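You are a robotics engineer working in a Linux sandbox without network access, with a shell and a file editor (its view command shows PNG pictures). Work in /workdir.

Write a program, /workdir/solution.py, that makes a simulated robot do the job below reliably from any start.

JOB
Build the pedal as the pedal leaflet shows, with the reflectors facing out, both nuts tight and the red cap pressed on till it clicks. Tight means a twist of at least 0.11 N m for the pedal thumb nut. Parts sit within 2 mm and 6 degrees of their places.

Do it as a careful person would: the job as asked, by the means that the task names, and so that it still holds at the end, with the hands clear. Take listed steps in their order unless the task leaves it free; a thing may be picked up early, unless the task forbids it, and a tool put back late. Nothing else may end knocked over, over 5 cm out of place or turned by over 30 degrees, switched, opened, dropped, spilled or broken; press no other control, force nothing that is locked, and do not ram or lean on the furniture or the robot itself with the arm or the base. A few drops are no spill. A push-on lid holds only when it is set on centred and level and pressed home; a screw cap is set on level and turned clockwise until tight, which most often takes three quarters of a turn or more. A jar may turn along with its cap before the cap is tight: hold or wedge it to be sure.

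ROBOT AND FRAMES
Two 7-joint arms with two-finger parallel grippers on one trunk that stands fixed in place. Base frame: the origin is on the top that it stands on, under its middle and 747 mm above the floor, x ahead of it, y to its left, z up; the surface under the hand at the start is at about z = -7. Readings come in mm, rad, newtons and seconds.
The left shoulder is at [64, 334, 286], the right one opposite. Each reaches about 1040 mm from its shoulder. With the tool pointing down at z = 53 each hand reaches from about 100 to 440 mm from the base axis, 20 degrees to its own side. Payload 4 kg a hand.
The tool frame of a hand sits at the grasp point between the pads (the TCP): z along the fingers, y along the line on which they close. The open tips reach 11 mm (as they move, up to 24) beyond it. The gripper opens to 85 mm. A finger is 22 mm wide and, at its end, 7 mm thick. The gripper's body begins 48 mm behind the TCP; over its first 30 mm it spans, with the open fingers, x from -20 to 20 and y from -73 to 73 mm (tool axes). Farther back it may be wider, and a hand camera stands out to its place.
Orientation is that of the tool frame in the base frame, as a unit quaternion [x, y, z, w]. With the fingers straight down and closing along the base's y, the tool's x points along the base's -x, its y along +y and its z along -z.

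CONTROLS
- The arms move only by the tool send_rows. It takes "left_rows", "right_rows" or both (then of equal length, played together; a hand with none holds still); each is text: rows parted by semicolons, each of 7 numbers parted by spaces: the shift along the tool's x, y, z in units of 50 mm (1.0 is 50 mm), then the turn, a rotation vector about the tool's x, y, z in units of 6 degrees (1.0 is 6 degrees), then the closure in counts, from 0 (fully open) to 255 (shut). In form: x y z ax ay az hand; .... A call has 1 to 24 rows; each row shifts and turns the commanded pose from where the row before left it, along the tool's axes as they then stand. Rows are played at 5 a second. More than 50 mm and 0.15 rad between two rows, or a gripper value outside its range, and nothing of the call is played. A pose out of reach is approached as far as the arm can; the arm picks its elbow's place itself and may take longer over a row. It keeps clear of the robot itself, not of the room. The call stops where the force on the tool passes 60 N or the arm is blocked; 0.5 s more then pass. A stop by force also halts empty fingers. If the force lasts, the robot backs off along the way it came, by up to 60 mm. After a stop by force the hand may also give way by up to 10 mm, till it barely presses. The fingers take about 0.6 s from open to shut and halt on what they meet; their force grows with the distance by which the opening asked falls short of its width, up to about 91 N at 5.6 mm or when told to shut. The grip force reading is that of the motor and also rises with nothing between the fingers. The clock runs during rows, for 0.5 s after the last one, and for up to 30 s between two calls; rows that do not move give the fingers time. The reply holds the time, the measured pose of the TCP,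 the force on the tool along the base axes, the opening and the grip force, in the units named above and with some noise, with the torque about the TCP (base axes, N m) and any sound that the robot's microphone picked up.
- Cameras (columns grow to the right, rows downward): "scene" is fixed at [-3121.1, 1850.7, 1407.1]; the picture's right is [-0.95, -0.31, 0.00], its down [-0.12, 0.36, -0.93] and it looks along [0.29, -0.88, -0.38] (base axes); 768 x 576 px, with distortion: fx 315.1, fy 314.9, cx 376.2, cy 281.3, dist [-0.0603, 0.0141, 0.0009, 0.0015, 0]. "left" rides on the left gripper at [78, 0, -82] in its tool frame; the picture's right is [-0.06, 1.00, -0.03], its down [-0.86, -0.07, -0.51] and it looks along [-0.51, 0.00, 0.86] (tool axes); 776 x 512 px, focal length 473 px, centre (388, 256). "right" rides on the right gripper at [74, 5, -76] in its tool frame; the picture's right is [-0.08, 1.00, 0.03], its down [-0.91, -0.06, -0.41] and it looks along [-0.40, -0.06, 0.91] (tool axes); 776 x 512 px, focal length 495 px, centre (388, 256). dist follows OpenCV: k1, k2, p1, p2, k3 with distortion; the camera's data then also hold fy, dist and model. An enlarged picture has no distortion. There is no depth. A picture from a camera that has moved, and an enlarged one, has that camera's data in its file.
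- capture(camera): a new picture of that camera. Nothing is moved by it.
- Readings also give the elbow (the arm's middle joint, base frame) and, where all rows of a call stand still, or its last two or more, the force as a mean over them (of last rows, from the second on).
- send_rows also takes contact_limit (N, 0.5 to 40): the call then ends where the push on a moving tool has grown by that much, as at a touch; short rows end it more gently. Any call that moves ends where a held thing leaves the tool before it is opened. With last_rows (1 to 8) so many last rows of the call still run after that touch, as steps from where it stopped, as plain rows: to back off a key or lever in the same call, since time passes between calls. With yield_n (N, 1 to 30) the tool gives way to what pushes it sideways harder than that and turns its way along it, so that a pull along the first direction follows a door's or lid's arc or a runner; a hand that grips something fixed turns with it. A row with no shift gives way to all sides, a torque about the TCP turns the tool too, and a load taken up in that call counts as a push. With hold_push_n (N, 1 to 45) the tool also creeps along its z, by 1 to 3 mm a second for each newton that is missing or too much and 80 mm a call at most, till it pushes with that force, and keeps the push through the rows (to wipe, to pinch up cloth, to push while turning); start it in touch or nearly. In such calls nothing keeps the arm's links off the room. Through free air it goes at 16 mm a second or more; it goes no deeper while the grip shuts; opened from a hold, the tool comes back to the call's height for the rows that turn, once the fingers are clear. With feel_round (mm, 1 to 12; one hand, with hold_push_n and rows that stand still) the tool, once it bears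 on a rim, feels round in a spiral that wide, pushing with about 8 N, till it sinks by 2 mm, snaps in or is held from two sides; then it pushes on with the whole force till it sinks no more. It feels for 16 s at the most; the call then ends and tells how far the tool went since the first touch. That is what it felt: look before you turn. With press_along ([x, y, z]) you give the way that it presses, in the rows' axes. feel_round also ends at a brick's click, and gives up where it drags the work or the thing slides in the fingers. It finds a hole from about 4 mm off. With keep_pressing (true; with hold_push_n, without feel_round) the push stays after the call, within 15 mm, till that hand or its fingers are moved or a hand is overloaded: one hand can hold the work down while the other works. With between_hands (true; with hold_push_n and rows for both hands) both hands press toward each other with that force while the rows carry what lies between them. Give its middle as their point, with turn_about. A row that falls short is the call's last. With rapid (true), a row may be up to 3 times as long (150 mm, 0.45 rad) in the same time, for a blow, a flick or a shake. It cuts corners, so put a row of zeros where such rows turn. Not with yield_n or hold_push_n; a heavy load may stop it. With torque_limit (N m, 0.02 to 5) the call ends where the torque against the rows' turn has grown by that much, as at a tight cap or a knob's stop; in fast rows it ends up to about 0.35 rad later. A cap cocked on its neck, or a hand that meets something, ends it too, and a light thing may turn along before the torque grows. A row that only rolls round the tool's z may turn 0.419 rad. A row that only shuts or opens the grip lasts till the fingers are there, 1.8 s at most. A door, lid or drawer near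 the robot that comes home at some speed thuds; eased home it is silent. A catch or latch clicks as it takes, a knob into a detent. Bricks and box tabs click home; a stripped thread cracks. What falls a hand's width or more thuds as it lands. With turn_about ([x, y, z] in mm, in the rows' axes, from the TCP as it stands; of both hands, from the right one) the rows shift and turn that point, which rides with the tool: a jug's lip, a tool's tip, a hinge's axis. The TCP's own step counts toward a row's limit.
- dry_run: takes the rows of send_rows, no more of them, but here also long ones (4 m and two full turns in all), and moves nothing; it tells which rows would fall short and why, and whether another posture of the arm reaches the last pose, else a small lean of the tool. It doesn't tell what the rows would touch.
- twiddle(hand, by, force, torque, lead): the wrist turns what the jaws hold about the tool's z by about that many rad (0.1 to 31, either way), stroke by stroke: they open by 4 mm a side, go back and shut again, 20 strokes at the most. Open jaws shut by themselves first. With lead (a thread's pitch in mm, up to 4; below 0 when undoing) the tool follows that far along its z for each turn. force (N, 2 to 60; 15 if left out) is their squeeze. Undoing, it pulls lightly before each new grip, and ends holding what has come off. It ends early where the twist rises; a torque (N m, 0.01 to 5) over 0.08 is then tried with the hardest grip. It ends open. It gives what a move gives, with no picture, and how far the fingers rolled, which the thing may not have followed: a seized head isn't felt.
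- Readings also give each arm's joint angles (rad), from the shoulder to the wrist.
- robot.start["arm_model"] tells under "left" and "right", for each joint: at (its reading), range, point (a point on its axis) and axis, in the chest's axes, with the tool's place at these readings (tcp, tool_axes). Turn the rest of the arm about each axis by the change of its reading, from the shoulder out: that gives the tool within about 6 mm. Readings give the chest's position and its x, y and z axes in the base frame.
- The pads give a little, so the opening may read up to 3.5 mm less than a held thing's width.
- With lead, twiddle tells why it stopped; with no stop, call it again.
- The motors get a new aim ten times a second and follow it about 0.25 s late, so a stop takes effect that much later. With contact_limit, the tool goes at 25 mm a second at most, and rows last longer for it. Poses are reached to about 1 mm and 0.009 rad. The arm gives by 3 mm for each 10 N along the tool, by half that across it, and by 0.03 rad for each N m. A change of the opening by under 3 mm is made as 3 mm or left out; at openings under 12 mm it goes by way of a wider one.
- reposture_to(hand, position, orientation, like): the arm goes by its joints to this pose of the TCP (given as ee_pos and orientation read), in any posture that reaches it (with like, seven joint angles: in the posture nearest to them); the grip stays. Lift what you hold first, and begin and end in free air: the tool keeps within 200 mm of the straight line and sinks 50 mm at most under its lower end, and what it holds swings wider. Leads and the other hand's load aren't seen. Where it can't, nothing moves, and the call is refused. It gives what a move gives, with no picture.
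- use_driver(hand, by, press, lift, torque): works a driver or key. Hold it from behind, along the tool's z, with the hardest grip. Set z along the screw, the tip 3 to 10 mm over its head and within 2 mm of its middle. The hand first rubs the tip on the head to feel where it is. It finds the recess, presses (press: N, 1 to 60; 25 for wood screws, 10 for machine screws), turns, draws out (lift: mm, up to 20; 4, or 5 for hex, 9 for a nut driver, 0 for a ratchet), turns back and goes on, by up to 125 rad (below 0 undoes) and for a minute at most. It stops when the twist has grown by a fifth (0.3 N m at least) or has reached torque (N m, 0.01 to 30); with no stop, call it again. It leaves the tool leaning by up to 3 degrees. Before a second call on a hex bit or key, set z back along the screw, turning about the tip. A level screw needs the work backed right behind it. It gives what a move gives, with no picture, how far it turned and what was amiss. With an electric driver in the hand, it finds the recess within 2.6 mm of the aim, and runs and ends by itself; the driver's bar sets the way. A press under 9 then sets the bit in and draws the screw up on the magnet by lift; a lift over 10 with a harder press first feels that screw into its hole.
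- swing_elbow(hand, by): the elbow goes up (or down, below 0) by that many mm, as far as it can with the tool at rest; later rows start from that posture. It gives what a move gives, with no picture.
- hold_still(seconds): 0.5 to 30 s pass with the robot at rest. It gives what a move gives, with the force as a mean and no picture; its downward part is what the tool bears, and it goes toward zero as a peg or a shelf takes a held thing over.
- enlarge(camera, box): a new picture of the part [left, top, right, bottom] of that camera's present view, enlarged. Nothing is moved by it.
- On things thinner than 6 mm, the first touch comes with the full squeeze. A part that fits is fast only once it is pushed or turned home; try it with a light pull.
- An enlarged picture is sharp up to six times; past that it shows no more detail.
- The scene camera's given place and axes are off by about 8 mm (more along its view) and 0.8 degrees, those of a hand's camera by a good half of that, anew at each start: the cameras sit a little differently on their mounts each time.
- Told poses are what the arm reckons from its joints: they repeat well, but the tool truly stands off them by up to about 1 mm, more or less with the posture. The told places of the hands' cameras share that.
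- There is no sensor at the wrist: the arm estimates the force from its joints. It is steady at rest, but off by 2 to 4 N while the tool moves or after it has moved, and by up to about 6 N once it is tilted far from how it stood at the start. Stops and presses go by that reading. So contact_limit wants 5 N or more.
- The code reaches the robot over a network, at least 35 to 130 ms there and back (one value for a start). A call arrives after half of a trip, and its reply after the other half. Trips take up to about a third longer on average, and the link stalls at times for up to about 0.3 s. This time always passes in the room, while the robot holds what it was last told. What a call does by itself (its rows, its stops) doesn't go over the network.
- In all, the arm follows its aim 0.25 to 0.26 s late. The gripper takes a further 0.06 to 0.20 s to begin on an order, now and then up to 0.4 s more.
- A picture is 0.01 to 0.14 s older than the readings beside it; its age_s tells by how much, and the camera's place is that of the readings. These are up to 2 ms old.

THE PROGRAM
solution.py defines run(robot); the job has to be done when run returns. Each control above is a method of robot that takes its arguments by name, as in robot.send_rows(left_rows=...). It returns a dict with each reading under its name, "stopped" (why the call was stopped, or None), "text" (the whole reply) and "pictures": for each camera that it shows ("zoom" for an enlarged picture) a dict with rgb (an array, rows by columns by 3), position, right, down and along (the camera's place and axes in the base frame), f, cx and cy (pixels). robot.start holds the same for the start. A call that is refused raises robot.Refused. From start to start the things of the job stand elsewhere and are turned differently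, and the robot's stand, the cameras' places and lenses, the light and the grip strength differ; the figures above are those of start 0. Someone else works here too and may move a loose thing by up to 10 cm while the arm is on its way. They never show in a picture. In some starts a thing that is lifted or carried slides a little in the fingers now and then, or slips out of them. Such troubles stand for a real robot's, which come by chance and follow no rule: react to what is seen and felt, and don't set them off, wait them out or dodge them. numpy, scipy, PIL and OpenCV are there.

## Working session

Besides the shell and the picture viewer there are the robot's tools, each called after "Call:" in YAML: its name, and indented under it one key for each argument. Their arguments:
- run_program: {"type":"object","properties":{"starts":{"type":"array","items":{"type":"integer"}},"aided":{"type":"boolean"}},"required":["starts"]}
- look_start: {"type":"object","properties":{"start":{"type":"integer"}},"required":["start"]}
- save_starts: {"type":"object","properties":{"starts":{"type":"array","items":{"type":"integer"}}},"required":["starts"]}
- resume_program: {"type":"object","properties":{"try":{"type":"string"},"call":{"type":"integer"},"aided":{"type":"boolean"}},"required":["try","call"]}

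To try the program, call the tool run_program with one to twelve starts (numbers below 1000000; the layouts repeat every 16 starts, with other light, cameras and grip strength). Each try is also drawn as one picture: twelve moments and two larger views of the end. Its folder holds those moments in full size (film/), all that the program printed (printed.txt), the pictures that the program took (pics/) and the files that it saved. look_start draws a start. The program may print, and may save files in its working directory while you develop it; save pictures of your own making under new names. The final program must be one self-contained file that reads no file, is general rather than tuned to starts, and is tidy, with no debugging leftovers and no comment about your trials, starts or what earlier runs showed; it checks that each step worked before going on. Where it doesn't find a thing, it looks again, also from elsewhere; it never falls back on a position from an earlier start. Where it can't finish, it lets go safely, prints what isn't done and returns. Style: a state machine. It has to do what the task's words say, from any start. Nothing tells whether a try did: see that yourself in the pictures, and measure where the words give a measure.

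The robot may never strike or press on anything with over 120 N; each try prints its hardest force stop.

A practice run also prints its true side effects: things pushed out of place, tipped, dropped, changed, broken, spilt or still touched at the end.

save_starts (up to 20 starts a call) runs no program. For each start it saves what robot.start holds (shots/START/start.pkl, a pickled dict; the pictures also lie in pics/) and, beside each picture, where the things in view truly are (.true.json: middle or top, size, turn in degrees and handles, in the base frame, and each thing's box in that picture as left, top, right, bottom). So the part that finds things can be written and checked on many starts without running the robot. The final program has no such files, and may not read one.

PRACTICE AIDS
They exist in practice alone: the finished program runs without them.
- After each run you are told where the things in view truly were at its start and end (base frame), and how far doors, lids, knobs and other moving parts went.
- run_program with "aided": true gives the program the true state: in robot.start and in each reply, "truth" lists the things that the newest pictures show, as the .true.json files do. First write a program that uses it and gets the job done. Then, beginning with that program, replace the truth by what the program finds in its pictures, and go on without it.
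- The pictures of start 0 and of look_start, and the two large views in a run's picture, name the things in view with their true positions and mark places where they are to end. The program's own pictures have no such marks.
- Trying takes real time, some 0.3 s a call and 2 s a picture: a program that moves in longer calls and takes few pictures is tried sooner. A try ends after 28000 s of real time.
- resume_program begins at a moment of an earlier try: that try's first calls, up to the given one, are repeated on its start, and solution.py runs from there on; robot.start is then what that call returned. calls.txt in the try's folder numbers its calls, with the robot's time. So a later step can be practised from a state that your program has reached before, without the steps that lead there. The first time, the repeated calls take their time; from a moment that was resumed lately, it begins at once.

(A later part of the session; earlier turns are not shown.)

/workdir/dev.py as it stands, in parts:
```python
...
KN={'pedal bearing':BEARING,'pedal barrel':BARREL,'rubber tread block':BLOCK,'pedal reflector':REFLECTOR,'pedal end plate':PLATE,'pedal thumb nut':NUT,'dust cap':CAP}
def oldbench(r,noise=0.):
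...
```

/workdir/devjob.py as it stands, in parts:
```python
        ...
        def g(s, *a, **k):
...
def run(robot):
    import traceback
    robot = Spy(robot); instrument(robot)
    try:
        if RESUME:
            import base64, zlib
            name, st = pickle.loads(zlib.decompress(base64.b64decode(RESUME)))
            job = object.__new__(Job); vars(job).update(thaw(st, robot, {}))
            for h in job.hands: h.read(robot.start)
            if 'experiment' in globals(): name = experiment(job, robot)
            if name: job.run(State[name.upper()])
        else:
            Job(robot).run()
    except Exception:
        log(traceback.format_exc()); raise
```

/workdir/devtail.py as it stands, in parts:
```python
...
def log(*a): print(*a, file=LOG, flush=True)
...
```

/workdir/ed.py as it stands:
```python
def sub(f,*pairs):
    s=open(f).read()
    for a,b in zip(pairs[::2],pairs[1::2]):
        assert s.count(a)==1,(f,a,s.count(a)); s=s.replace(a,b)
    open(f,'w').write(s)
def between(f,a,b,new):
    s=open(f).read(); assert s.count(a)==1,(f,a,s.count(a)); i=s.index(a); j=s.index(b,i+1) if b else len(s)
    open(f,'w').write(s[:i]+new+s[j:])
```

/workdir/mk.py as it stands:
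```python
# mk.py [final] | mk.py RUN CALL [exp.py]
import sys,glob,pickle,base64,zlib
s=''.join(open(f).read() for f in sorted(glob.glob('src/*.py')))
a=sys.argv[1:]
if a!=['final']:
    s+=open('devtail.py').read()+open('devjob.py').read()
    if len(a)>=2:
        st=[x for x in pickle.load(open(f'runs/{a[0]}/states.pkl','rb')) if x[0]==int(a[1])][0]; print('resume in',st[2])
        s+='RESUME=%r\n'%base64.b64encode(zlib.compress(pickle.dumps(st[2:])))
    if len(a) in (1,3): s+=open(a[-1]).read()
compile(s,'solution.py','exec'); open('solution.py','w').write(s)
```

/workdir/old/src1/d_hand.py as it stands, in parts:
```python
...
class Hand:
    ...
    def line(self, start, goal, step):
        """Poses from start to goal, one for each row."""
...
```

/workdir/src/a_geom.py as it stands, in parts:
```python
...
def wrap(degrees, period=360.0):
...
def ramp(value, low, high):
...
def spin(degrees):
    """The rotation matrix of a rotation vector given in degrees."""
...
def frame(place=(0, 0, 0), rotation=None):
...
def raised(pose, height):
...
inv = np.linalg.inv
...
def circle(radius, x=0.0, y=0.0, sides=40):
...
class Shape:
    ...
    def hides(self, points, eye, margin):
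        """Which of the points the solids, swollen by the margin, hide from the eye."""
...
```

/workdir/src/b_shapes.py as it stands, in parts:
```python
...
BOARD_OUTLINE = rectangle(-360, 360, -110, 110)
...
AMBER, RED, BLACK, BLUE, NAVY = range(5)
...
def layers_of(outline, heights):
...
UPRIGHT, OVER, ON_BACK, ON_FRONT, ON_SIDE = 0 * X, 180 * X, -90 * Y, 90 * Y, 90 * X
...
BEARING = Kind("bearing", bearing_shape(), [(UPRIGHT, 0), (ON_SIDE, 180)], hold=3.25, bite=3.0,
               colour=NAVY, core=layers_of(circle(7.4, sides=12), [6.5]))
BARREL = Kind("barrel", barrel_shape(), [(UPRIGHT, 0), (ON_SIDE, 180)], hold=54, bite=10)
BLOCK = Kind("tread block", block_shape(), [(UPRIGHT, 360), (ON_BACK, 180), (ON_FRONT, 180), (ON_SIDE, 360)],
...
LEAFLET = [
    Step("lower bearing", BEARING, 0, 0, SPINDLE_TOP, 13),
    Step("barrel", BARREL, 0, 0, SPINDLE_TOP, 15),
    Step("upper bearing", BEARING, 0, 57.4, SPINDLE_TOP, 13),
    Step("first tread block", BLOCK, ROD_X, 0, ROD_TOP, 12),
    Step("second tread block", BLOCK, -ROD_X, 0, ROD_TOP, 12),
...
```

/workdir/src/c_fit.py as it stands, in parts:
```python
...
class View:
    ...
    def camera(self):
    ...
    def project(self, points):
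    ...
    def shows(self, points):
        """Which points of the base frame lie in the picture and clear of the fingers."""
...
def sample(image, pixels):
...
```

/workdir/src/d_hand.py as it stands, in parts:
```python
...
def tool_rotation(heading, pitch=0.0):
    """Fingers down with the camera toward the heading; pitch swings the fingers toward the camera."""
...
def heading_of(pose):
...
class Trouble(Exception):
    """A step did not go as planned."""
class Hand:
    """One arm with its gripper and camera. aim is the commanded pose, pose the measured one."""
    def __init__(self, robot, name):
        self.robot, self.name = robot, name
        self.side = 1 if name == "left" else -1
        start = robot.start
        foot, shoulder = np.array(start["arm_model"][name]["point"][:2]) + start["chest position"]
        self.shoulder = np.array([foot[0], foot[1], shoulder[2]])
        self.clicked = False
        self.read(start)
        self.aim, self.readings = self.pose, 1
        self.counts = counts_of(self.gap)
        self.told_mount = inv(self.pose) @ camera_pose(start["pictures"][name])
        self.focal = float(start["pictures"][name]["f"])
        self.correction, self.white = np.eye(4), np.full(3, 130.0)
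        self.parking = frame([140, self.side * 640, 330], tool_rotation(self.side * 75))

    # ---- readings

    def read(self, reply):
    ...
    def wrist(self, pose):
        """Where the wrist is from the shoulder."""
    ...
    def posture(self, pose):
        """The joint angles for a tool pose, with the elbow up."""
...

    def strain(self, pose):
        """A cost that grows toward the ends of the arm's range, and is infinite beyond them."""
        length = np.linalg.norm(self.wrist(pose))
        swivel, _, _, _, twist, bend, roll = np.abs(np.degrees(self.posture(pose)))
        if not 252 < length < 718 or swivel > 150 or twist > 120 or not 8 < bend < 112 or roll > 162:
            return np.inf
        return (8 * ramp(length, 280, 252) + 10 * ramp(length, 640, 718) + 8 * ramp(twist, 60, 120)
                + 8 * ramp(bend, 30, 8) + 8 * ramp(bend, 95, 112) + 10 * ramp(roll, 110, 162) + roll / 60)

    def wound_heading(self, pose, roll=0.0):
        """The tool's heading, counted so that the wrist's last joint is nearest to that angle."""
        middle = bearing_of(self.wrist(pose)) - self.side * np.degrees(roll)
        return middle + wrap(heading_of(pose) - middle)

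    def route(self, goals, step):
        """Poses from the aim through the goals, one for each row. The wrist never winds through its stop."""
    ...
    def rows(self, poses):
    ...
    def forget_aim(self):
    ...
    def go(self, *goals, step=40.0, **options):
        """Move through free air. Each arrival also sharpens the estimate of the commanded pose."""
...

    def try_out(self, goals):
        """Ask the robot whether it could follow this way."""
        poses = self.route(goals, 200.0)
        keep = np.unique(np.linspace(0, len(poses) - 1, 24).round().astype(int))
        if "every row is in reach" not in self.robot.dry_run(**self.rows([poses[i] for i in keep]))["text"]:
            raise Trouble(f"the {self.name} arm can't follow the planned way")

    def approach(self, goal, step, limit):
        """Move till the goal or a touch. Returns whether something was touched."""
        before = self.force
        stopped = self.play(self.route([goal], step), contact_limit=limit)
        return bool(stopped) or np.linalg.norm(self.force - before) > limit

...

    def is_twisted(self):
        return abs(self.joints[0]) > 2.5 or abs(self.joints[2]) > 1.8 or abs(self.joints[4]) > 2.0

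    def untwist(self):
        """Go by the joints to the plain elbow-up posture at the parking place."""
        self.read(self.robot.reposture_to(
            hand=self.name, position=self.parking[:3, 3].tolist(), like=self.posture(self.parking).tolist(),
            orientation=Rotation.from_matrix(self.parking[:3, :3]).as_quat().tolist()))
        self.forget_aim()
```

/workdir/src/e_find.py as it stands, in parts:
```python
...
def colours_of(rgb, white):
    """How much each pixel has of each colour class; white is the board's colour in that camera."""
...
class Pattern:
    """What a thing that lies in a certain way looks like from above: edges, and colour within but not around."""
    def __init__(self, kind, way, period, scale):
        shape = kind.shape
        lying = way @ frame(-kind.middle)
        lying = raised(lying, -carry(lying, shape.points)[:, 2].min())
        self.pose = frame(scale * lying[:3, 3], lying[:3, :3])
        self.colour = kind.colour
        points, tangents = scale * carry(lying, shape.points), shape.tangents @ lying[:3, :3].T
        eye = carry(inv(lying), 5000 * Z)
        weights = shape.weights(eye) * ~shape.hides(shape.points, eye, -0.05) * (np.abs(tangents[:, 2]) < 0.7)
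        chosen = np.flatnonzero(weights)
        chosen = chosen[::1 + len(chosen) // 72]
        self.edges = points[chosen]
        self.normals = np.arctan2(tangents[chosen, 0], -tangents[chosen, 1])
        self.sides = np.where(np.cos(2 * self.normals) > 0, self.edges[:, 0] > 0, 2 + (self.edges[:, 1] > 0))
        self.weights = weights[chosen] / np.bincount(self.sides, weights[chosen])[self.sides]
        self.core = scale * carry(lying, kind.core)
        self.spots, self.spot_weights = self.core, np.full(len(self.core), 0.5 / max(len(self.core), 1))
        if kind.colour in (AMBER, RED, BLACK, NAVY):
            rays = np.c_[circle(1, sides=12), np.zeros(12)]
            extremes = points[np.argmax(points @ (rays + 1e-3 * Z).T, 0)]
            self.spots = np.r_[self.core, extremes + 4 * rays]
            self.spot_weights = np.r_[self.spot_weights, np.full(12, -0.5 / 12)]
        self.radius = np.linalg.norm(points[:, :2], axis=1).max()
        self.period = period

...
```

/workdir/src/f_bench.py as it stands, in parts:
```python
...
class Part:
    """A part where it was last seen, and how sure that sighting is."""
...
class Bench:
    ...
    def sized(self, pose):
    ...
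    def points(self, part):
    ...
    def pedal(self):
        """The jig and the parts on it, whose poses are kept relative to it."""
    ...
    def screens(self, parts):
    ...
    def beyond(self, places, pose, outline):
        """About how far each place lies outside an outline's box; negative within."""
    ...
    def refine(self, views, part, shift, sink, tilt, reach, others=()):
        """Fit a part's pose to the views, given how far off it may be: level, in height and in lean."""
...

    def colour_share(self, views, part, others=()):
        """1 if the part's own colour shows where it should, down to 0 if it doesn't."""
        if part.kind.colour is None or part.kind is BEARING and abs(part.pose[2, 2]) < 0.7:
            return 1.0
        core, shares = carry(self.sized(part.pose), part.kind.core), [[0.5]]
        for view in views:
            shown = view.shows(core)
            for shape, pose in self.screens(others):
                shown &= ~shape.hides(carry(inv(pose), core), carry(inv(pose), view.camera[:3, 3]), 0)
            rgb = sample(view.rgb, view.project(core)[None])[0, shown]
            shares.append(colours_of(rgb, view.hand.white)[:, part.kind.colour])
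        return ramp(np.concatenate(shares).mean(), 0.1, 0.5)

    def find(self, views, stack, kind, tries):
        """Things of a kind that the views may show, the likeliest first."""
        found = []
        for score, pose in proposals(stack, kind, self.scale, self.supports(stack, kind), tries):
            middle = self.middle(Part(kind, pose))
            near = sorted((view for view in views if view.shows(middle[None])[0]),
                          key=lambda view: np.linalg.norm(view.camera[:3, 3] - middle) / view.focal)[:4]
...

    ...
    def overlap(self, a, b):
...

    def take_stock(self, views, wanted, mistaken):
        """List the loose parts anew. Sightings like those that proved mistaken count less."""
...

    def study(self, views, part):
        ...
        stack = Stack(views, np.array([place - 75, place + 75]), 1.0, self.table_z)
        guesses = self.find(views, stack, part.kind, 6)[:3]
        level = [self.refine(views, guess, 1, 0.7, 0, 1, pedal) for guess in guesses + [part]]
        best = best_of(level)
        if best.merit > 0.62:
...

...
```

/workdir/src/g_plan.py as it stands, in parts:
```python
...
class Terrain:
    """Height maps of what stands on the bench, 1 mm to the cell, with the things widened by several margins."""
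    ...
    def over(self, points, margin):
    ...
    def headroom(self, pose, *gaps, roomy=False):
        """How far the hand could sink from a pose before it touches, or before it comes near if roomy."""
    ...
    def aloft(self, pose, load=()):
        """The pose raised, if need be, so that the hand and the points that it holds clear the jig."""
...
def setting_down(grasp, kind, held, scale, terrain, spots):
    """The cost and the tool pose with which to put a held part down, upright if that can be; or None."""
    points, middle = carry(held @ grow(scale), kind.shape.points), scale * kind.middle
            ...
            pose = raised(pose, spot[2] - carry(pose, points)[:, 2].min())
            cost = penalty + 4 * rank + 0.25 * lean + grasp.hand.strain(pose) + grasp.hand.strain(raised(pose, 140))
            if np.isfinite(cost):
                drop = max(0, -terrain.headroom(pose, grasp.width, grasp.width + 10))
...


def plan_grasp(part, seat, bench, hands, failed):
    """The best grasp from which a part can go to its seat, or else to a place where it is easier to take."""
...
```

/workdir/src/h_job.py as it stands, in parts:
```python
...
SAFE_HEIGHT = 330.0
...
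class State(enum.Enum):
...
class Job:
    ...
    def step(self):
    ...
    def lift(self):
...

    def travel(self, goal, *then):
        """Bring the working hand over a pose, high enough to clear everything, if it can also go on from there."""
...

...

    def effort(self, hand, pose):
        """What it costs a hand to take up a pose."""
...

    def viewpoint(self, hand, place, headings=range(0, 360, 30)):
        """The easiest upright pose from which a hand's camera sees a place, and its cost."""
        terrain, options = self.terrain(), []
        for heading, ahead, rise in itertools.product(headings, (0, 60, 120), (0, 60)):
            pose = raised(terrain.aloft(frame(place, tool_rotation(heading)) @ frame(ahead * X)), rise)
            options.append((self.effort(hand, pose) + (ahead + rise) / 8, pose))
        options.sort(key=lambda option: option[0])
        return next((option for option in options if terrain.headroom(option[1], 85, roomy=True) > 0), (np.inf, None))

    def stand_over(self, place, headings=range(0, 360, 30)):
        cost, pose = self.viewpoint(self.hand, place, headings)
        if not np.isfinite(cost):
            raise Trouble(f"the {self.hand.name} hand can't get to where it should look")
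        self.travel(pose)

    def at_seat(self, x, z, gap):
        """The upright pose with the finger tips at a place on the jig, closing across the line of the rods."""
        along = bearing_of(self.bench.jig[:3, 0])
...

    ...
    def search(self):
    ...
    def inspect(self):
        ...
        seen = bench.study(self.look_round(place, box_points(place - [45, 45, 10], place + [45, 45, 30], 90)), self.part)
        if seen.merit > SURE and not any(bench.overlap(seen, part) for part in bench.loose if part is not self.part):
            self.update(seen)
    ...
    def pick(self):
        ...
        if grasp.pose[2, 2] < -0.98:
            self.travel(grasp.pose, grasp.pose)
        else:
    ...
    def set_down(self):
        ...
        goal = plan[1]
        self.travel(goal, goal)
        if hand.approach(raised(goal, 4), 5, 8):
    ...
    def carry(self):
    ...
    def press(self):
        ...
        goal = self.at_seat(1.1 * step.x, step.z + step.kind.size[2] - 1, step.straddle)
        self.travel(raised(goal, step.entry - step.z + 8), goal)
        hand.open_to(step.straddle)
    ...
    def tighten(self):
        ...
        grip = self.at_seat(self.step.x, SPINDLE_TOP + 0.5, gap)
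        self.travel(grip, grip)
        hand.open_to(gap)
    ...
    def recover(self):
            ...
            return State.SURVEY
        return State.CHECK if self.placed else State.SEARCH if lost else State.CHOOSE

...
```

```bash
cd /workdir && python3 - <<'E'
from ed import *
sub('src/b_shapes.py','colour=NAVY, core','colour=BLUE, core',
 '''[(UPRIGHT, 0), (ON_SIDE, 180)], hold=54, bite=10)''','''[(UPRIGHT, 0), (ON_SIDE, 180)], hold=54, bite=10,
              core=layers_of(circle(8, sides=4), [6, 24, 40, 58]))''')
sub('src/e_find.py','self.colour = kind.colour\n','self.colour = NAVY if kind is BEARING else kind.colour\n',
 '''        self.core = scale * carry(lying, kind.core)
''','''        self.core = scale * carry(lying, kind.core[:0] if self.colour is None else kind.core)
''',
 'if kind.colour in (AMBER, RED, BLACK, NAVY)','if self.colour in (AMBER, RED, BLACK, NAVY)')
between('src/f_bench.py','    def colour_share','    def find(self','''    def colour_share(self, views, part, others=()):
        """1 if the part's own colour shows where it should, down to 0. Bare metal just mustn't look warm."""
        metal = part.kind.colour is None or part.kind is BEARING and not part.upright
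        core, shares = carry(self.sized(part.pose), part.kind.core), [[0.5]]
        for view in views if len(core) else ():
            shown = view.shows(core)
            for shape, pose in self.screens(others):
                shown &= ~shape.hides(carry(inv(pose), core), carry(inv(pose), view.camera[:3, 3]), 0)
            colours = colours_of(sample(view.rgb, view.project(core)[None])[0, shown], view.hand.white).T
            shares.append(1 - 1.3 * (colours[AMBER] + colours[RED]) if metal else colours[part.kind.colour])
        return ramp(np.concatenate(shares).mean(), 0.1, 0.5)

''')
sub('src/f_bench.py','''        guesses = self.find(views, stack, part.kind, 6)[:3]
        level = [self.refine(views, guess, 1, 0.7, 0, 1, pedal) for guess in guesses + [part]]
''','''        guesses = [guess for guess in self.find(views, stack, part.kind, 8) if not self.crowds(guess, part)]
        level = [self.refine(views, guess, 1, 0.7, 0, 1, pedal) for guess in guesses[:3] + [part]]
''',
'''    def take_stock(self''','''    def crowds(self, sighting, part):
        """Whether a new sighting of a part lies where another one is known to be."""
        return any(self.overlap(sighting, other) for other in self.loose if other is not part)

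    def take_stock(self''')
f='src/d_hand.py'
sub(f,'''        self.parking = frame([140, self.side * 640, 330], tool_rotation(self.side * 75))
''','''        self.parking = frame([140, self.side * 640, 330], tool_rotation(self.side * 75))
        self.barred = []
''')
between(f,'    def strain(self','    def wound_heading','''    def strain(self, pose):
        """A cost that grows toward the ends of the arm's range, and is infinite beyond them."""
        length, angles = np.linalg.norm(self.wrist(pose)), np.degrees(self.posture(pose))
        swivel, _, _, _, twist, bend, roll = np.abs(angles)
        if not 252 < length < 718 or swivel > 150 or twist > 120 or not 8 < bend < 112 or roll > 162:
            return np.inf
        refusals = sum(np.linalg.norm((pose - old)[:2, 3]) < 40 and np.linalg.norm((pose - old)[:3, :3]) < 0.6
                       for old in self.barred)
        return (8 * ramp(length, 280, 252) + 10 * ramp(length, 640, 718) + 150 * ramp(angles[0], 88, 118)
                + 8 * ramp(twist, 60, 120) + 8 * ramp(bend, 30, 8) + 8 * ramp(bend, 95, 112)
                + 10 * ramp(roll, 110, 162) + roll / 60 + 200 * refusals)

''')
between(f,'    def try_out','    def approach','''    def can_follow(self, goals):
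        poses = self.route(goals, 200.0)
        keep = np.unique(np.linspace(0, len(poses) - 1, 24).round().astype(int))
        return "every row is in reach" in self.robot.dry_run(**self.rows([poses[i] for i in keep]))["text"]

''')
between(f,'    def is_twisted',None,'''    def is_twisted(self):
        return abs(self.joints[0]) > 2.75 or abs(self.joints[2]) > 2.75 or abs(self.joints[4]) > 2.2

    def reposture(self, pose):
        """Go by the joints to the plain elbow-up posture at a pose."""
        self.read(self.robot.reposture_to(
            hand=self.name, position=pose[:3, 3].tolist(), like=self.posture(pose).tolist(),
            orientation=Rotation.from_matrix(pose[:3, :3]).as_quat().tolist()))
        self.forget_aim()
''')
f='src/h_job.py'
between(f,'    def travel(self','    def effort','''    def untwist(self, goal):
        """Rise well clear of the bench, and take up the plain posture on the way to a goal."""
        hand, (x, y) = self.hand, goal[:2, 3]
        hand.go(raised(self.terrain().aloft(raised(hand.aim, -70), self.load()), 70))
        place = [np.clip(x, 240, 330), hand.side * max(hand.side * y, -150), SAFE_HEIGHT]
        hand.reposture(frame(place, tool_rotation(heading_of(goal))))

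    def travel(self, goal, rise=0.0):
        """Bring the working hand over a pose that it can sink to, at least that high and clear of everything."""
        hand, terrain, load = self.hand, self.terrain(), self.load()
        for twisted in sorted({hand.is_twisted(), True}):
            if twisted:
                self.untwist(goal)
            start = terrain.aloft(hand.aim, load)
            way = [start, *terrain.way(hand, start, terrain.aloft(raised(goal, rise), load), load)]
            if hand.can_follow([*way, goal]):
                return hand.go(*way)
        hand.barred.append(goal)
        raise Trouble(f"the {hand.name} arm can't follow the planned way")

    def park(self):
        if self.bench is None:
            self.lift()
            self.hand.go(self.hand.parking)
        else:
            self.travel(self.hand.parking)
        if abs(self.hand.joints[2]) > 0.8:
            self.hand.reposture(self.hand.parking)

    def use(self, hand):
        """One hand works at a time; the other waits beside its shoulder."""
        if hand is not self.hand:
            self.park()
        self.hand = hand

''')
between(f,'    def viewpoint(self','    def at_seat','''    def viewpoint(self, hand, place, headings=range(0, 360, 30)):
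        """The easiest upright pose from which a hand's camera sees a place, at one of the headings if it can."""
        terrain, options = self.terrain(), []
        for heading, ahead, rise in itertools.product({*headings, *range(0, 360, 30)}, (0, 60, 120), (0, 60)):
            pose = raised(terrain.aloft(frame(place, tool_rotation(heading)) @ frame(ahead * X)), rise)
            amiss = np.abs(wrap(np.array(headings) - heading)).min()
            options.append((self.effort(hand, pose) + (ahead + rise) / 8 + amiss, pose))
        options.sort(key=lambda option: option[0])
        return next((option for option in options if terrain.headroom(option[1], 85, roomy=True) > 0), (np.inf, None))

    def stand_over(self, place, headings=range(0, 360, 30)):
        cost, pose = self.viewpoint(self.hand, place, headings)
        if not np.isfinite(cost):
            raise Trouble(f"the {self.hand.name} hand can't get to where it should look")
        self.travel(pose)

''')
s=open(f).read()
s=s.replace('self.travel(grasp.pose, grasp.pose)','self.travel(grasp.pose)').replace('self.travel(goal, goal)','self.travel(goal)').replace('self.travel(grip, grip)','self.travel(grip)')
open(f,'w').write(s)
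sub(f,'self.travel(raised(goal, step.entry - step.z + 8), goal)','self.travel(goal, step.entry - step.z + 8)',
'not any(bench.overlap(seen, part) for part in bench.loose if part is not self.part)','not bench.crowds(seen, self.part)',
'State.CHECK if self.placed else State.SEARCH if lost else State.CHOOSE','State.CHECK if self.placed or lost else State.CHOOSE')
sub('src/g_plan.py','''            cost = penalty + 4 * rank + 0.25 * lean + grasp.hand.strain(pose) + grasp.hand.strain(raised(pose, 140))
''','''            cost = (penalty * (1 + 0.3 * abs((pose @ held)[0, 2])) + 4 * rank + 0.25 * lean
                    + grasp.hand.strain(pose) + grasp.hand.strain(raised(pose, 140)))
''','''to put a held part down, upright if that can be; or None."""''','''to put a held part down: upright, else along the board; or None."""''')
E
cat > t7.py <<'E'
# chains of plans for randomly lying parts
exec(open('dev.py').read())
class R: start=pickle.load(open('shots/3/start.pkl','rb'))
hands=[Hand(R,'left'),Hand(R,'right')]
rng=np.random.default_rng(int(sys.argv[1])); from collections import Counter; C=Counter()
def lean(P): return round(np.degrees(np.arcsin(P[2,0])))
for r in list(pickle.load(open('CAL.pkl','rb')))[int(sys.argv[1])%2::2]:
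    b,V,T=oldbench(r); del V
    b.loose=[Part(KN[n],p,m) for n,p,m in pickle.load(open(f'v/loose_{r}.pkl','rb'))]
    for st in LEAFLET:
        p=[p for p in b.loose if p.kind is st.kind][0]; seat=frame(b.scale*np.array([st.x,0,st.z]),spin(180*Z*(st.x<0))); b.loose.remove(p); k=st.kind
        ter=Terrain(b,b.pedal()+b.loose)
        wi=rng.integers(len(k.ways)); wi=wi or rng.integers(len(k.ways)); pat=Pattern(k,*k.ways[wi],b.scale)
        while 1:
            xy=carry(b.sized(b.board),[rng.uniform(-400,400),rng.uniform(-170,160),0]); off=b.beyond(xy,b.board,BOARD_OUTLINE)
            if abs(off)<pat.radius: continue
            xy[2]=b.board_z if off<0 else b.table_z
            q=Part(k,frame(xy,spin(rng.uniform(0,360)*Z))@pat.pose,1)
            if ter.over(b.points(q),7)>-1: break
        out=[]; t0=time.time(); res='LOOP'
        for n in range(5):
            b.loose.append(q)
            try: g=plan_grasp(q,b.jig@seat,b,hands,[])
            except Trouble: res='FAIL'; b.loose.remove(q); break
            b.loose.remove(q); out.append('%s%d/%d c%.0f>%d/%d'%(g.hand.name[0].upper(),heading_of(g.pose),lean(g.pose),g.cost,heading_of(g.goal),lean(g.goal)))
            if g.to_seat: res=n; break
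            q=Part(k,g.goal@inv(g.pose)@q.pose,1); q.pose=raised(q.pose,b.board_z-b.points(q)[:,2].min())
        C[k.name,int(wi),res]+=1
        if res not in (0,1) or len(sys.argv)>2: print(r[9:],k.name,wi,xy.round(),res,'%.1fs'%(time.time()-t0),' | '.join(out),flush=True)
        b.fitted.append(Part(st.kind,seat))
print(sorted(C.items(),key=str))
E
(timeout 550 python3 t7.py 0 > v/t7a.txt 2>&1 & timeout 550 python3 t7.py 1 > v/t7b.txt 2>&1; wait); cat v/t7a.txt v/t7b.txt | cut -c1-900
```

```text
1 end plate 0 [288. 232.   8.] FAIL 0.0s 
7 red cap 1 [360. 511.   9.] 2 2.4s L-76/45 c25>-90/-45 | L-89/42 c55>0/-45 | R55/0 c0>87/0
9 tread block 3 [ 91. -96.  -6.] 2 1.7s L-13/0 c18>-90/0 | L90/30 c25>29/-60 | R-60/0 c2>84/0
[(('barrel', 0, 0), 3), (('barrel', 1, 0), 4), (('barrel', 1, 1), 3), (('bearing', 0, 0), 3), (('bearing', 1, 0), 14), (('bearing', 1, 1), 3), (('end plate', 0, 'FAIL'), 1), (('end plate', 0, 0), 9), (('red cap', 0, 0), 2), (('red cap', 1, 1), 1), (('red cap', 1, 2), 1), (('red cap', 2, 0), 1), (('red cap', 2, 1), 5), (('reflector', 0, 0), 3), (('reflector', 0, 1), 1), (('reflector', 1, 0), 2), (('reflector', 1, 1), 5), (('reflector', 2, 1), 9), (('thumb nut', 0, 0), 1), (('thumb nut', 1, 1), 10), (('thumb nut', 2, 0), 3), (('thumb nut', 2, 1), 6), (('tread block', 0, 0), 1), (('tread block', 1, 0), 1), (('tread block', 1, 1), 4), (('tread block', 2, 0), 3), (('tread block', 2, 1), 6), (('tread block', 3, 1), 4), (('tread block', 3, 2), 1)]
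2 reflector 1 [155. 114.  -9.] 2 2.0s R50/0 c15>90/0 | R-90/45 c31>-30/-45 | L-30/0 c0>-90/0
4 reflector 1 [276.  54.   4.] 2 1.4s R70/0 c6>90/0 | L90/30 c27>29/-60 | R29/0 c0>87/0
10 reflector 2 [290. 133.   2.] FAIL 0.2s 
12 tread block 3 [247.  87.   8.] 2 1.9s R3/0 c6>90/0 | L90/30 c25>29/-60 | R-60/0 c2>87/0
[(('barrel', 0, 0), 4), (('barrel', 1, 0), 1), (('barrel', 1, 1), 4), (('bearing', 0, 0), 6), (('bearing', 1, 0), 6), (('bearing', 1, 1), 6), (('end plate', 0, 0), 9), (('red cap', 1, 1), 3), (('red cap', 2, 0), 3), (('red cap', 2, 1), 3), (('reflector', 0, 0), 1), (('reflector', 1, 1), 4), (('reflector', 1, 2), 2), (('reflector', 2, 'FAIL'), 1), (('reflector', 2, 1), 10), (('thumb nut', 0, 0), 3), (('thumb nut', 1, 1), 8), (('thumb nut', 2, 0), 3), (('thumb nut', 2, 1), 4), (('tread block', 0, 0), 1), (('tread block', 1, 0), 3), (('tread block', 1, 1), 3), (('tread block', 2, 0), 1), (('tread block', 2, 1), 6), (('tread block', 3, 1), 3), (('tread block', 3, 2), 1)]
```

```bash
cd /workdir && python3 - <<'E'
from ed import *
sub('devjob.py',"for h in job.hands: h.read(robot.start)","for h in job.hands: h.read(robot.start); vars(h).setdefault('barred', [])")
E
cat > lg.py <<'E'
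# lg.py RUN.. : compact log: state trail and anomalies
import sys,re
for r in sys.argv[1:]:
    print('==',r); line=''; last=None
    for l in open(f'runs/{r}/log.txt'):
        l=l.rstrip()
        m=re.match(r'([A-Z_]+) (.*) call (\d+) t(\d+)',l)
        show=False
        if m:
            if m[2]!=last: print(line) if line else 0; line='%s t%s:'%(m[2],m[4]); last=m[2]
            if m[1]!='CHOOSE': line+=' %s@%s'%(m[1][:5],m[3])
            continue
        if '>>' in l: show='is home' not in l
        elif l.startswith('    plan'): show='STAGE' in l or not re.search(r'pitch-?(0|10) ',l)
        elif l.startswith('        '): show=float(re.search(r' m([\d.]+)',l)[1])<.33
        elif re.match(r'    (confirm|study|follow_|find_on|find_in)',l):
            mer=float(re.search(r' m(-?[\d.]+)',l)[1]); e=re.search(r'err\[([^\]]*)\]',l); d=re.search(r' d\[([^\]]*)\] r\[([^\]]*)\]',l)
            show=mer<.45 or 'study' in l or e and max(abs(float(v)) for v in e[1].split())>1.6 or d and (max(abs(float(v)) for v in d[1].split())>1.5 or max(abs(float(v)) for v in d[2].split())>3)
        else: show=not l.startswith('    ')
        if show: print(line) if line.strip() else 0; line='  '; print('     ',re.sub(r' +',' ',l)[:190])
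    print(line)
E
python3 mk.py
```

```text
(no output)
```

Call:
run_program:
  starts: [1,0]
  aided: true

```text
start 1: the program ran to its end; ended at 1077 s after 456 calls; force stops 0; side effects: none; picture: runs/019_start1/film.png
truly, at the start (base frame, mm): pedal thumb nut middle [418.0, -186.0, 4.0], turned 86.0 degrees; cassette leaflet middle [569.0, 182.0, 124.0], turned -87.0 degrees; pedal leaflet middle [559.0, -255.0, 124.0], turned -87.0 degrees; pedal board middle [268.0, -63.0, 10.0], turned -87.0 degrees; pedal spindle in its jig middle [216.0, -66.0, 64.0], turned -87.0 degrees; bicycle bell middle [759.0, -33.0, 46.0], turned -18.0 degrees
truly, at the end (base frame, mm): pedal bearing middle [215.0, -64.0, 50.0], turned -117.0 degrees; pedal bearing middle [215.0, -64.0, 103.0], turned -35.0 degrees; pedal barrel middle [215.0, -64.0, 76.0], turned -62.0 degrees; rubber tread block middle [214.0, -36.0, 76.0], turned 96.0 degrees; pedal reflector middle [217.0, -101.0, 76.0], turned 93.0 degrees; rubber tread block middle [217.0, -92.0, 76.0], turned -85.0 degrees; pedal reflector middle [213.0, -27.0, 76.0], turned 95.0 degrees; pedal end plate middle [215.0, -65.0, 108.0], turned 93.0 degrees; pedal thumb nut middle [214.0, -38.0, 116.0], turned -152.0 degrees; pedal thumb nut middle [216.0, -90.0, 116.0], turned -30.0 degrees; dust cap middle [215.0, -64.0, 116.0], turned 71.0 degrees
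The lower bearing is home.
pick: the left hand can't get to where it should look
The barrel is home.
check: the upper bearing stands 4.5 mm high
check: the upper bearing stands 6.6 mm high
press: the left arm was stopped on its way: stopped in row 2 (left hand): the held thing left the tool; the commanded pose is now the measured one
check: the upper bearing stands 5.4 mm high
insert: the upper bearing stops 11.4 mm above its seat
insert: the upper bearing stops 11.9 mm above its seat
check: the upper bearing stands 6.6 mm high
The upper bearing is home.
The first tread block is home.
The second tread block is home.
The first reflector is home.
The second reflector is home.
The end plate is home.
The first thumb nut is home.
The second thumb nut is home.
The red cap is home.
The pedal is built.

start 0: the program ran to its end; ended at 1152 s after 494 calls; force stops 0; side effects: none; picture: runs/019_start0/film.png
truly, at the start (base frame, mm): pedal barrel middle [321.0, -398.0, 37.0], turned -140.0 degrees; rubber tread block middle [228.0, 134.0, 37.0], turned -39.0 degrees; pedal end plate middle [345.0, -324.0, 18.0], turned -96.0 degrees; pedal thumb nut middle [390.0, -350.0, 12.0], turned 82.0 degrees; pedal leaflet middle [570.0, -291.0, 117.0], turned -88.0 degrees; cassette leaflet middle [552.0, 156.0, 117.0], turned -85.0 degrees; pedal board middle [260.0, -101.0, 7.0], turned -85.0 degrees; pedal spindle in its jig middle [206.0, -106.0, 64.0], turned -85.0 degrees
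truly, at the end (base frame, mm): pedal bearing middle [206.0, -106.0, 105.0], turned -112.0 degrees; rubber tread block middle [203.0, -76.0, 77.0], turned 95.0 degrees; pedal reflector middle [210.0, -144.0, 76.0], turned 95.0 degrees; rubber tread block middle [209.0, -135.0, 77.0], turned -85.0 degrees; pedal reflector middle [203.0, -67.0, 76.0], turned 95.0 degrees; pedal thumb nut middle [159.0, -301.0, 2.0], turned 62.0 degrees; dust cap middle [169.0, -206.0, 12.0], turned 16.0 degrees
The lower bearing is home.
insert: the barrel stops 6.8 mm above its seat
insert: the barrel stops 6.5 mm above its seat
insert: the barrel stops 4.9 mm above its seat
insert: the barrel stops 2.9 mm above its seat
insert: the barrel stops 2.6 mm above its seat
insert: the barrel stops 2.5 mm above its seat
The barrel is home.
The upper bearing is home.
The first tread block is home.
The second tread block is home.
The first reflector is home.
The second reflector is home.
check: the end plate stands 1.6 mm high
The end plate is home.
The first thumb nut is home.
pick: the left arm can't follow the planned way
pick: there is no room to take the thumb nut
pick: there is no room to take the thumb nut
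pick: there is no room to take the thumb nut
pick: there is no room to take the thumb nut
pick: there is no room to take the thumb nut
pick: there is no room to take the thumb nut
pick: there is no room to take the thumb nut
pick: there is no room to take the thumb nut
pick: there is no room to take the thumb nut
pick: there is no room to take the thumb nut
Not done: second thumb nut, red cap
```

```bash
cd /workdir && python3 lg.py 019_start1 019_start0 | head -90
```

```text
== 019_start1
lower bearing t0: SURVE@0 PICK@57 CARRY@70 INSER@73 CHECK@78
barrel t143: INSPE@82
       study #25 0.4s barrel m0.65 [ 198.95 -416.83 8.25] yaw4.2 tilt[ 4.2 -57.1] | err[ 0.1 -0.6 0.3] yaw5 tilt90
   PICK@90
       plan left [ 199.12 -419.21 22.23] head-86 pitch30 w23.2 open35 cost11 STAGE
       >> pick: the left hand can't get to where it should look
   RECOV@93 INSPE@93
       study #27 0.4s barrel m0.67 [ 198.8 -416.75 8.61] yaw4.2 tilt[ 4.2 -57.1] | err[-0. -0.5 0.6] yaw5 tilt90
   PICK@101
       plan right [ 205.73 -478.79 24.32] head94 pitch54 w23.2 open35 cost57 seat
   CARRY@112
       find_in_hand #30 0.0s barrel m0.67 d[ 0.15 -1.78 -0.16] r[-2.44 0.19 0.01] | err[-0. 0.9 0.7] yaw-49 tilt3 sz-0.000
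   INSER@115 CHECK@121
upper bearing t208: PICK@125 CARRY@138 INSER@141 CHECK@146
       >> check: the upper bearing stands 4.5 mm high
   PRESS@150 CHECK@157
       >> check: the upper bearing stands 6.6 mm high
   PRESS@161
       >> press: the left arm was stopped on its way: stopped in row 2 (left hand): the held thing left the tool; the commanded pose is now the measured one
   RECOV@167 CHECK@169
       >> check: the upper bearing stands 5.4 mm high
   PICK@173 CARRY@182
       find_in_hand #40 0.0s bearing m0.80 d[-0.08 -0.08 1.5 ] r[ 3.79 -0.56 0. ] | err[ 0.2 -0. 0.2] yaw-112 tilt6 sz-0.005
   INSER@185
       >> insert: the upper bearing stops 11.4 mm above its seat
   RECOV@189 CARRY@190 INSER@193
       >> insert: the upper bearing stops 11.9 mm above its seat
   RECOV@197 SET_D@198 INSPE@206
       study #44 0.5s bearing m0.80 [329.01 -5.43 9.05] yaw-75.0 tilt[-0. -0.] | err[0. 0.6 1.1] yaw-83 tilt0
   PICK@213 CARRY@225 INSER@228 CHECK@234
       >> check: the upper bearing stands 6.6 mm high
   PRESS@238 CHECK@245
first tread block t401: PICK@249 CARRY@258 INSER@261 CHECK@266
second tread block t433: PICK@270 CARRY@279 INSER@282 CHECK@287
first reflector t464: PICK@291 CARRY@300 INSER@303 CHECK@308
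second reflector t496: PICK@312 CARRY@321 INSER@324 CHECK@329
end plate t525: PICK@333 CARRY@346 INSER@349 CHECK@354
first thumb nut t566: PICK@358 CARRY@367 INSER@370 TIGHT@374 CHECK@387
second thumb nut t788: PICK@391 CARRY@400 INSER@403 TIGHT@408 CHECK@421
red cap t1029: PICK@425 CARRY@434 INSER@437 PRESS@441 CHECK@449
 t1066: WITHD@453 PARK@453
       >> The pedal is built.
  
== 019_start0
lower bearing t0: SURVE@0
       barrel m0.24 [ 320.06 -398.65 4.83] yaw-0.0 tilt[-0. 0.]
   PICK@58 CARRY@72 INSER@75 CHECK@80
barrel t155: INSPE@84
       study #25 1.4s barrel m0.62 [ 320.54 -397.38 5.03] yaw0.0 tilt[0. 0.] | err[-0.5 0.6 -0.3] yaw-140 tilt0
   PICK@93 CARRY@102 INSER@105
       >> insert: the barrel stops 6.8 mm above its seat
   RECOV@109 CARRY@110 INSER@113
       >> insert: the barrel stops 6.5 mm above its seat
   RECOV@117 CARRY@118 INSER@121
       >> insert: the barrel stops 4.9 mm above its seat
   RECOV@125 SET_D@126 INSPE@135
       study #33 1.5s barrel m0.53 [297.98 1.81 8.13] yaw-0.0 tilt[ 0.1 -0.3] | err[-1. -0.3 -1.2] yaw-64 tilt0
   PICK@142 CARRY@154 INSER@157
       >> insert: the barrel stops 2.9 mm above its seat
   RECOV@161 CARRY@162 INSER@166
       >> insert: the barrel stops 2.6 mm above its seat
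   RECOV@170 CARRY@171 INSER@175
       >> insert: the barrel stops 2.5 mm above its seat
   RECOV@179 SET_D@180 INSPE@189
       study #41 0.9s barrel m0.74 [300.73 0.97 8.47] yaw-0.0 tilt[0.3 0. ] | err[-0.1 -0. 0.1] yaw-62 tilt0
   PICK@196 CARRY@207 INSER@210 CHECK@217
upper bearing t495: PICK@221 CARRY@233 INSER@236 CHECK@241
first tread block t532: PICK@245 CARRY@257 INSER@260 CHECK@265
second tread block t575: PICK@269 CARRY@278 INSER@281 CHECK@286
       follow_jig #57 0.1s jig m0.42 [ 205.64 -106.19 45.85] yaw-85.1 tilt[0. 0.] | err[-0.4 -0.2 0.2] yaw-85 tilt0 sz-0.000
  
first reflector t609: PICK@290 CARRY@299 INSER@302 CHECK@307
second reflector t642: PICK@311 CARRY@320 INSER@323 CHECK@328
end plate t672: PICK@332 CARRY@341 INSER@344 CHECK@349
       >> check: the end plate stands 1.6 mm high
   PRESS@353 CHECK@360
first thumb nut t715: PICK@364 CARRY@373 INSER@376 TIGHT@380 CHECK@389
second thumb nut t901: PICK@393
       >> pick: the left arm can't follow the planned way
   RECOV@400 INSPE@401
       study #76 1.4s thumb nut m0.76 [ 158.95 -295.94 -1.47] yaw4.5 tilt[ 4.2 -44.7] | err[ 0.5 -0.3 0.8] yaw62 tilt51
   PICK@409
       >> pick: there is no room to take the thumb nut
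   RECOV@409 INSPE@409
       study #78 0.5s thumb nut m0.76 [ 158.8 -296.19 -1.73] yaw4.5 tilt[ 4.2 -44.7] | err[ 0.3 -0.6 0.6] yaw62 tilt51
   PICK@417
       >> pick: there is no room to take the thumb nut
   RECOV@417 INSPE@417
       study #80 0.5s thumb nut m0.76 [ 159.08 -295.95 -1.49] yaw4.2 tilt[ 4. -44.7] | err[ 0.6 -0.4 0.8] yaw62 tilt51
```

```bash
cd /workdir && python3 mv.py 019_start0 73-80 105-124 157-161 210-217; grep -n "find_on_jig\|find_in_hand" runs/019_start0/log.txt | head -20 | cut -c1-190
```

```text
74 t141 l 8 211  [204.7 -106.1 164.8] F [-1.0 -1.7 -1.2] g 18.0 32.9 
75 enlarge pic 22
# INSERT
76 t142 l 3 211  [205.3 -106.0 148.8] F [0.4 -2.7 -0.7] g 18.0 33.2 
77 t146 l 12 211 {cl7} [205.5 -105.2 137.7] F [0.5 -0.9 1.5] g 17.5 32.7 
78 t149 l 12 211 {cl10} [205.8 -105.4 92.4] F [-0.6 -1.7 2.1] g 17.5 32.1 
79 t150 l 1 175  [205.5 -105.5 92.5] F [0.2 -2.6 0.7] g 26.8 0.1 
80 t151 l 6 175  [205.1 -105.1 165.3] F [-1.9 -1.7 0.1] g 26.8 0.0 
# CHECK
105 enlarge pic 28
# INSERT
106 t192 r 3 193  [205.5 -106.6 191.6] F [1.4 -2.0 1.0] g 24.8 52.2 
107 t195 r 11 193 {cl7} [205.7 -106.8 181.1] F [-0.9 -1.2 2.3] g 24.8 52.3 
108 t200 r 18 193 {cl10} [205.0 -106.5 119.6] F [-1.1 0.4 2.9] g 24.8 51.5 ["stopped in row 18 (right hand): TOUCH"]
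109 t208 r 5 193 {'hold_push_n': 12 'press_along': [0.0009717143159910973 0.009951074384131064 0.9999500146956795] 'feel_round': 3} [207.3 -107.4 119.6] F [-2.2 0.8 1.7] g 24.8 51.1 ['the right tool went since the first touch: [2.4 -0.8 0.3]' 'stopped in row 5 (right hand): it sank and bears again or is held from two sides; the commanded 
# RECOVER
110 t212 r 18 193 {cl15} [206.9 -107.6 207.9] F [-0.3 -0.1 0.2] g 24.8 51.3 
# CARRY
112 t214 r 3 193  [205.4 -107.2 207.5] F [0.6 0.8 0.5] g 24.8 51.4 
113 enlarge pic 29
# INSERT
114 t215 r 3 193  [205.5 -106.6 191.2] F [-1.7 0.0 1.8] g 24.8 51.6 
115 t218 r 11 193 {cl7} [205.4 -106.4 180.4] F [-2.1 -1.4 4.1] g 24.8 51.4 
116 t222 r 18 193 {cl10} [205.3 -106.9 119.2] F [0.3 -1.3 3.4] g 24.8 52.2 ["stopped in row 18 (right hand): TOUCH"]
117 t236 r 5 193 {'hold_push_n': 12 'press_along': [0.007127077898061796 -0.0010875541028178455 0.9999740106556314] 'feel_round': 3} [204.3 -104.1 118.0] F [1.5 -0.3 2.4] g 24.8 51.8 ['the right tool went since the first touch: [-1.2 2.7 -1.5]' 'stopped in row 5 (right hand): it sank and bears again or is held from two sides; the commande
# RECOVER
118 t241 r 19 193 {cl15} [202.9 -104.8 209.5] F [1.5 0.5 0.7] g 24.8 51.5 
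# CARRY
120 t242 r 3 193  [204.9 -107.4 208.9] F [-0.4 1.0 1.0] g 24.8 51.1 
121 enlarge pic 30
# INSERT
122 t244 r 3 193  [205.2 -106.9 191.5] F [0.4 -0.3 0.5] g 24.8 51.3 
123 t247 r 11 193 {cl7} [205.7 -106.5 180.5] F [0.2 0.0 2.6] g 24.8 51.3 
124 t251 r 18 193 {cl10} [205.6 -106.4 117.6] F [2.5 0.0 1.2] g 24.8 51.3 ["stopped in row 18 (right hand): TOUCH"]
157 enlarge pic 36
# INSERT
158 t324 l 3 193  [205.5 -104.7 190.9] F [-2.1 -1.3 0.8] g 24.0 41.1 
159 t327 l 11 193 {cl7} [205.6 -105.4 179.5] F [1.8 -0.9 1.4] g 24.0 41.3 
160 t331 l 18 193 {cl10} [205.7 -105.1 115.1] F [-1.0 -0.9 5.8] g 24.0 41.4 
161 t348 l 5 193 {'hold_push_n': 12 'press_along': [0.008399120746582535 0.006295894279108796 0.9999449067253208] 'feel_round': 3} [205.5 -102.3 114.8] F [-1.8 -4.4 6.4] g 24.0 40.2 ['the left tool went since the first touch: [-0.2 2.7 -0.1]']
# RECOVER
210 enlarge pic 44
# INSERT
211 t464 r 3 193  [205.8 -107.1 191.5] F [0.0 0.4 1.4] g 24.8 50.3 
212 t466 r 11 193 {cl7} [205.9 -107.2 180.5] F [-0.9 -0.3 -0.4] g 24.8 49.8 
213 t471 r 18 193 {cl10} [206.3 -106.9 116.4] F [0.4 -1.5 2.1] g 24.8 50.6 ["stopped in row 18 (right hand): TOUCH"]
214 t488 r 5 193 {'hold_push_n': 12 'press_along': [-0.009821855177115259 -0.0018672120365205878 0.9999500210910999] 'feel_round': 3} [206.2 -106.4 114.9] F [-0.2 -1.7 9.6] g 24.8 50.1 ['the right tool went since the first touch: [0.1 0.3 -1.2]']
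215 t489 r 1 193 {cl10} [206.3 -106.3 115.0] F [-1.1 -1.6 2.7] g 24.8 50.7 ["stopped in row 1 (right hand): TOUCH"]
216 t490 r 1 157  [206.3 -106.4 115.0] F [-0.2 0.0 -0.7] g 32.8 0.5 
217 t492 r 5 157  [206.2 -106.0 165.3] F [-0.8 0.8 0.5] g 32.5 0.1 
# CHECK
23:    find_in_hand #22 0.0s bearing m0.92 d[ 0.34 -0.02  0.17] r[ 0.02  0.29 -0.  ] | err[-0.5 -0.  -0.9] yaw-112 tilt0 sz0.006
27:    find_on_jig #23 0.3s lower bearing m0.70 [ 0.12 -0.18  0.07] yaw-0.0 tilt[-0.1 -0.5] | err[-0.4 -0.2  0.1] yaw-108 tilt0
37:    find_in_hand #28 0.0s barrel m0.57 d[-0.4   0.2  -0.42] r[-0.67  0.14 -0.  ] | err[-0.8  0.2  0.6] yaw-30 tilt1 sz0.001
43:    find_in_hand #29 0.0s barrel m0.54 d[ 0.05 -0.17 -0.11] r[ 0.34  0.5  -0.  ] | err[0.2 0.4 0.3] yaw-30 tilt1 sz-0.001
49:    find_in_hand #30 0.0s barrel m0.57 d[-0.29  0.04  0.03] r[-0.13 -0.78 -0.  ] | err[-0.1  0.6  0.8] yaw-30 tilt1 sz-0.001
54:    find_in_hand #31 0.0s barrel m0.66 d[-0.63  0.03  0.05] r[ 0.09 -2.01  0.  ] | err[-0.9 -0.1  0.2] yaw-29 tilt1 sz0.004
63:    find_in_hand #36 0.0s barrel m0.79 d[0.51 0.07 0.09] r[-0.37  0.77  0.  ] | err[-0.2  0.  -0.6] yaw-89 tilt1 sz0.008
69:    find_in_hand #37 0.0s barrel m0.80 d[ 0.07 -0.07 -0.13] r[0.25 0.46 0.  ] | err[-0.   1.1 -1. ] yaw-88 tilt0 sz0.006
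75:    find_in_hand #38 0.0s barrel m0.74 d[-0.16  0.03 -0.02] r[ 0.02 -0.57  0.  ] | err[-0.   0.6 -0.7] yaw-87 tilt1 sz0.005
80:    find_in_hand #39 0.0s barrel m0.82 d[-0.2  -0.03 -0.02] r[-0.14 -0.77 -0.  ] | err[-0.2  0.5 -0.7] yaw-87 tilt1 sz0.007
89:    find_in_hand #44 0.0s barrel m0.62 d[ 0.02 -0.11 -0.  ] r[ 0.39 -0.17 -0.  ] | err[-0.5 -0.2  0.2] yaw-26 tilt0 sz0.006
93:    find_on_jig #45 0.4s barrel m0.62 [ 0.27 -0.39  1.3 ] yaw-0.0 tilt[0.2 0.2] | err[-0.5 -0.6 -1.2] yaw-26 tilt0
101:    find_in_hand #48 0.0s bearing m0.92 d[ 0.29 -0.02  0.17] r[0.03 0.36 0.  ] | err[-0.1 -0.1 -0.1] yaw-111 tilt0 sz0.003
105:    find_on_jig #49 0.1s upper bearing m0.91 [-0.39 -0.2   1.11] yaw-0.0 tilt[-0.3 -0.1] | err[-0.2  0.3 -1. ] yaw-112 tilt0
113:    find_in_hand #52 0.0s tread block m0.47 d[-0.27  0.16  0.1 ] r[ 0.46 -0.49 -0.43] | err[ 0.2  0.3 -0.4] yaw-85 tilt0 sz-0.013
117:    find_on_jig #53 1.6s first tread block m0.60 [ 0.14  0.19 -0.48] yaw0.2 tilt[-0.3 -0.1] | err[-0.8  0.4  0.1] yaw-85 tilt0
125:    find_in_hand #56 0.1s tread block m0.61 d[-0.21  0.11 -0.04] r[-0.2   0.08 -0.38] | err[ 0.4  0.1 -0.1] yaw95 tilt0 sz-0.013
129:    find_on_jig #57 1.6s second tread block m0.56 [-0.1   0.21  0.07] yaw0.0 tilt[-0.1  0.1] | err[-0.2  0.3  0.6] yaw95 tilt0
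137:    find_in_hand #60 0.0s reflector m0.74 d[ 0.25 -0.04  0.39] r[ 0.96 -0.05  0.28] | err[ 0.2 -0.1 -0.7] yaw95 tilt1 sz-0.013
142:    find_on_jig #61 0.3s first reflector m0.71 [-0.1  -0.02  0.08] yaw0.7 tilt[0.1 0.1] | err[-0.9 -0.3  0.6] yaw95 tilt0
```

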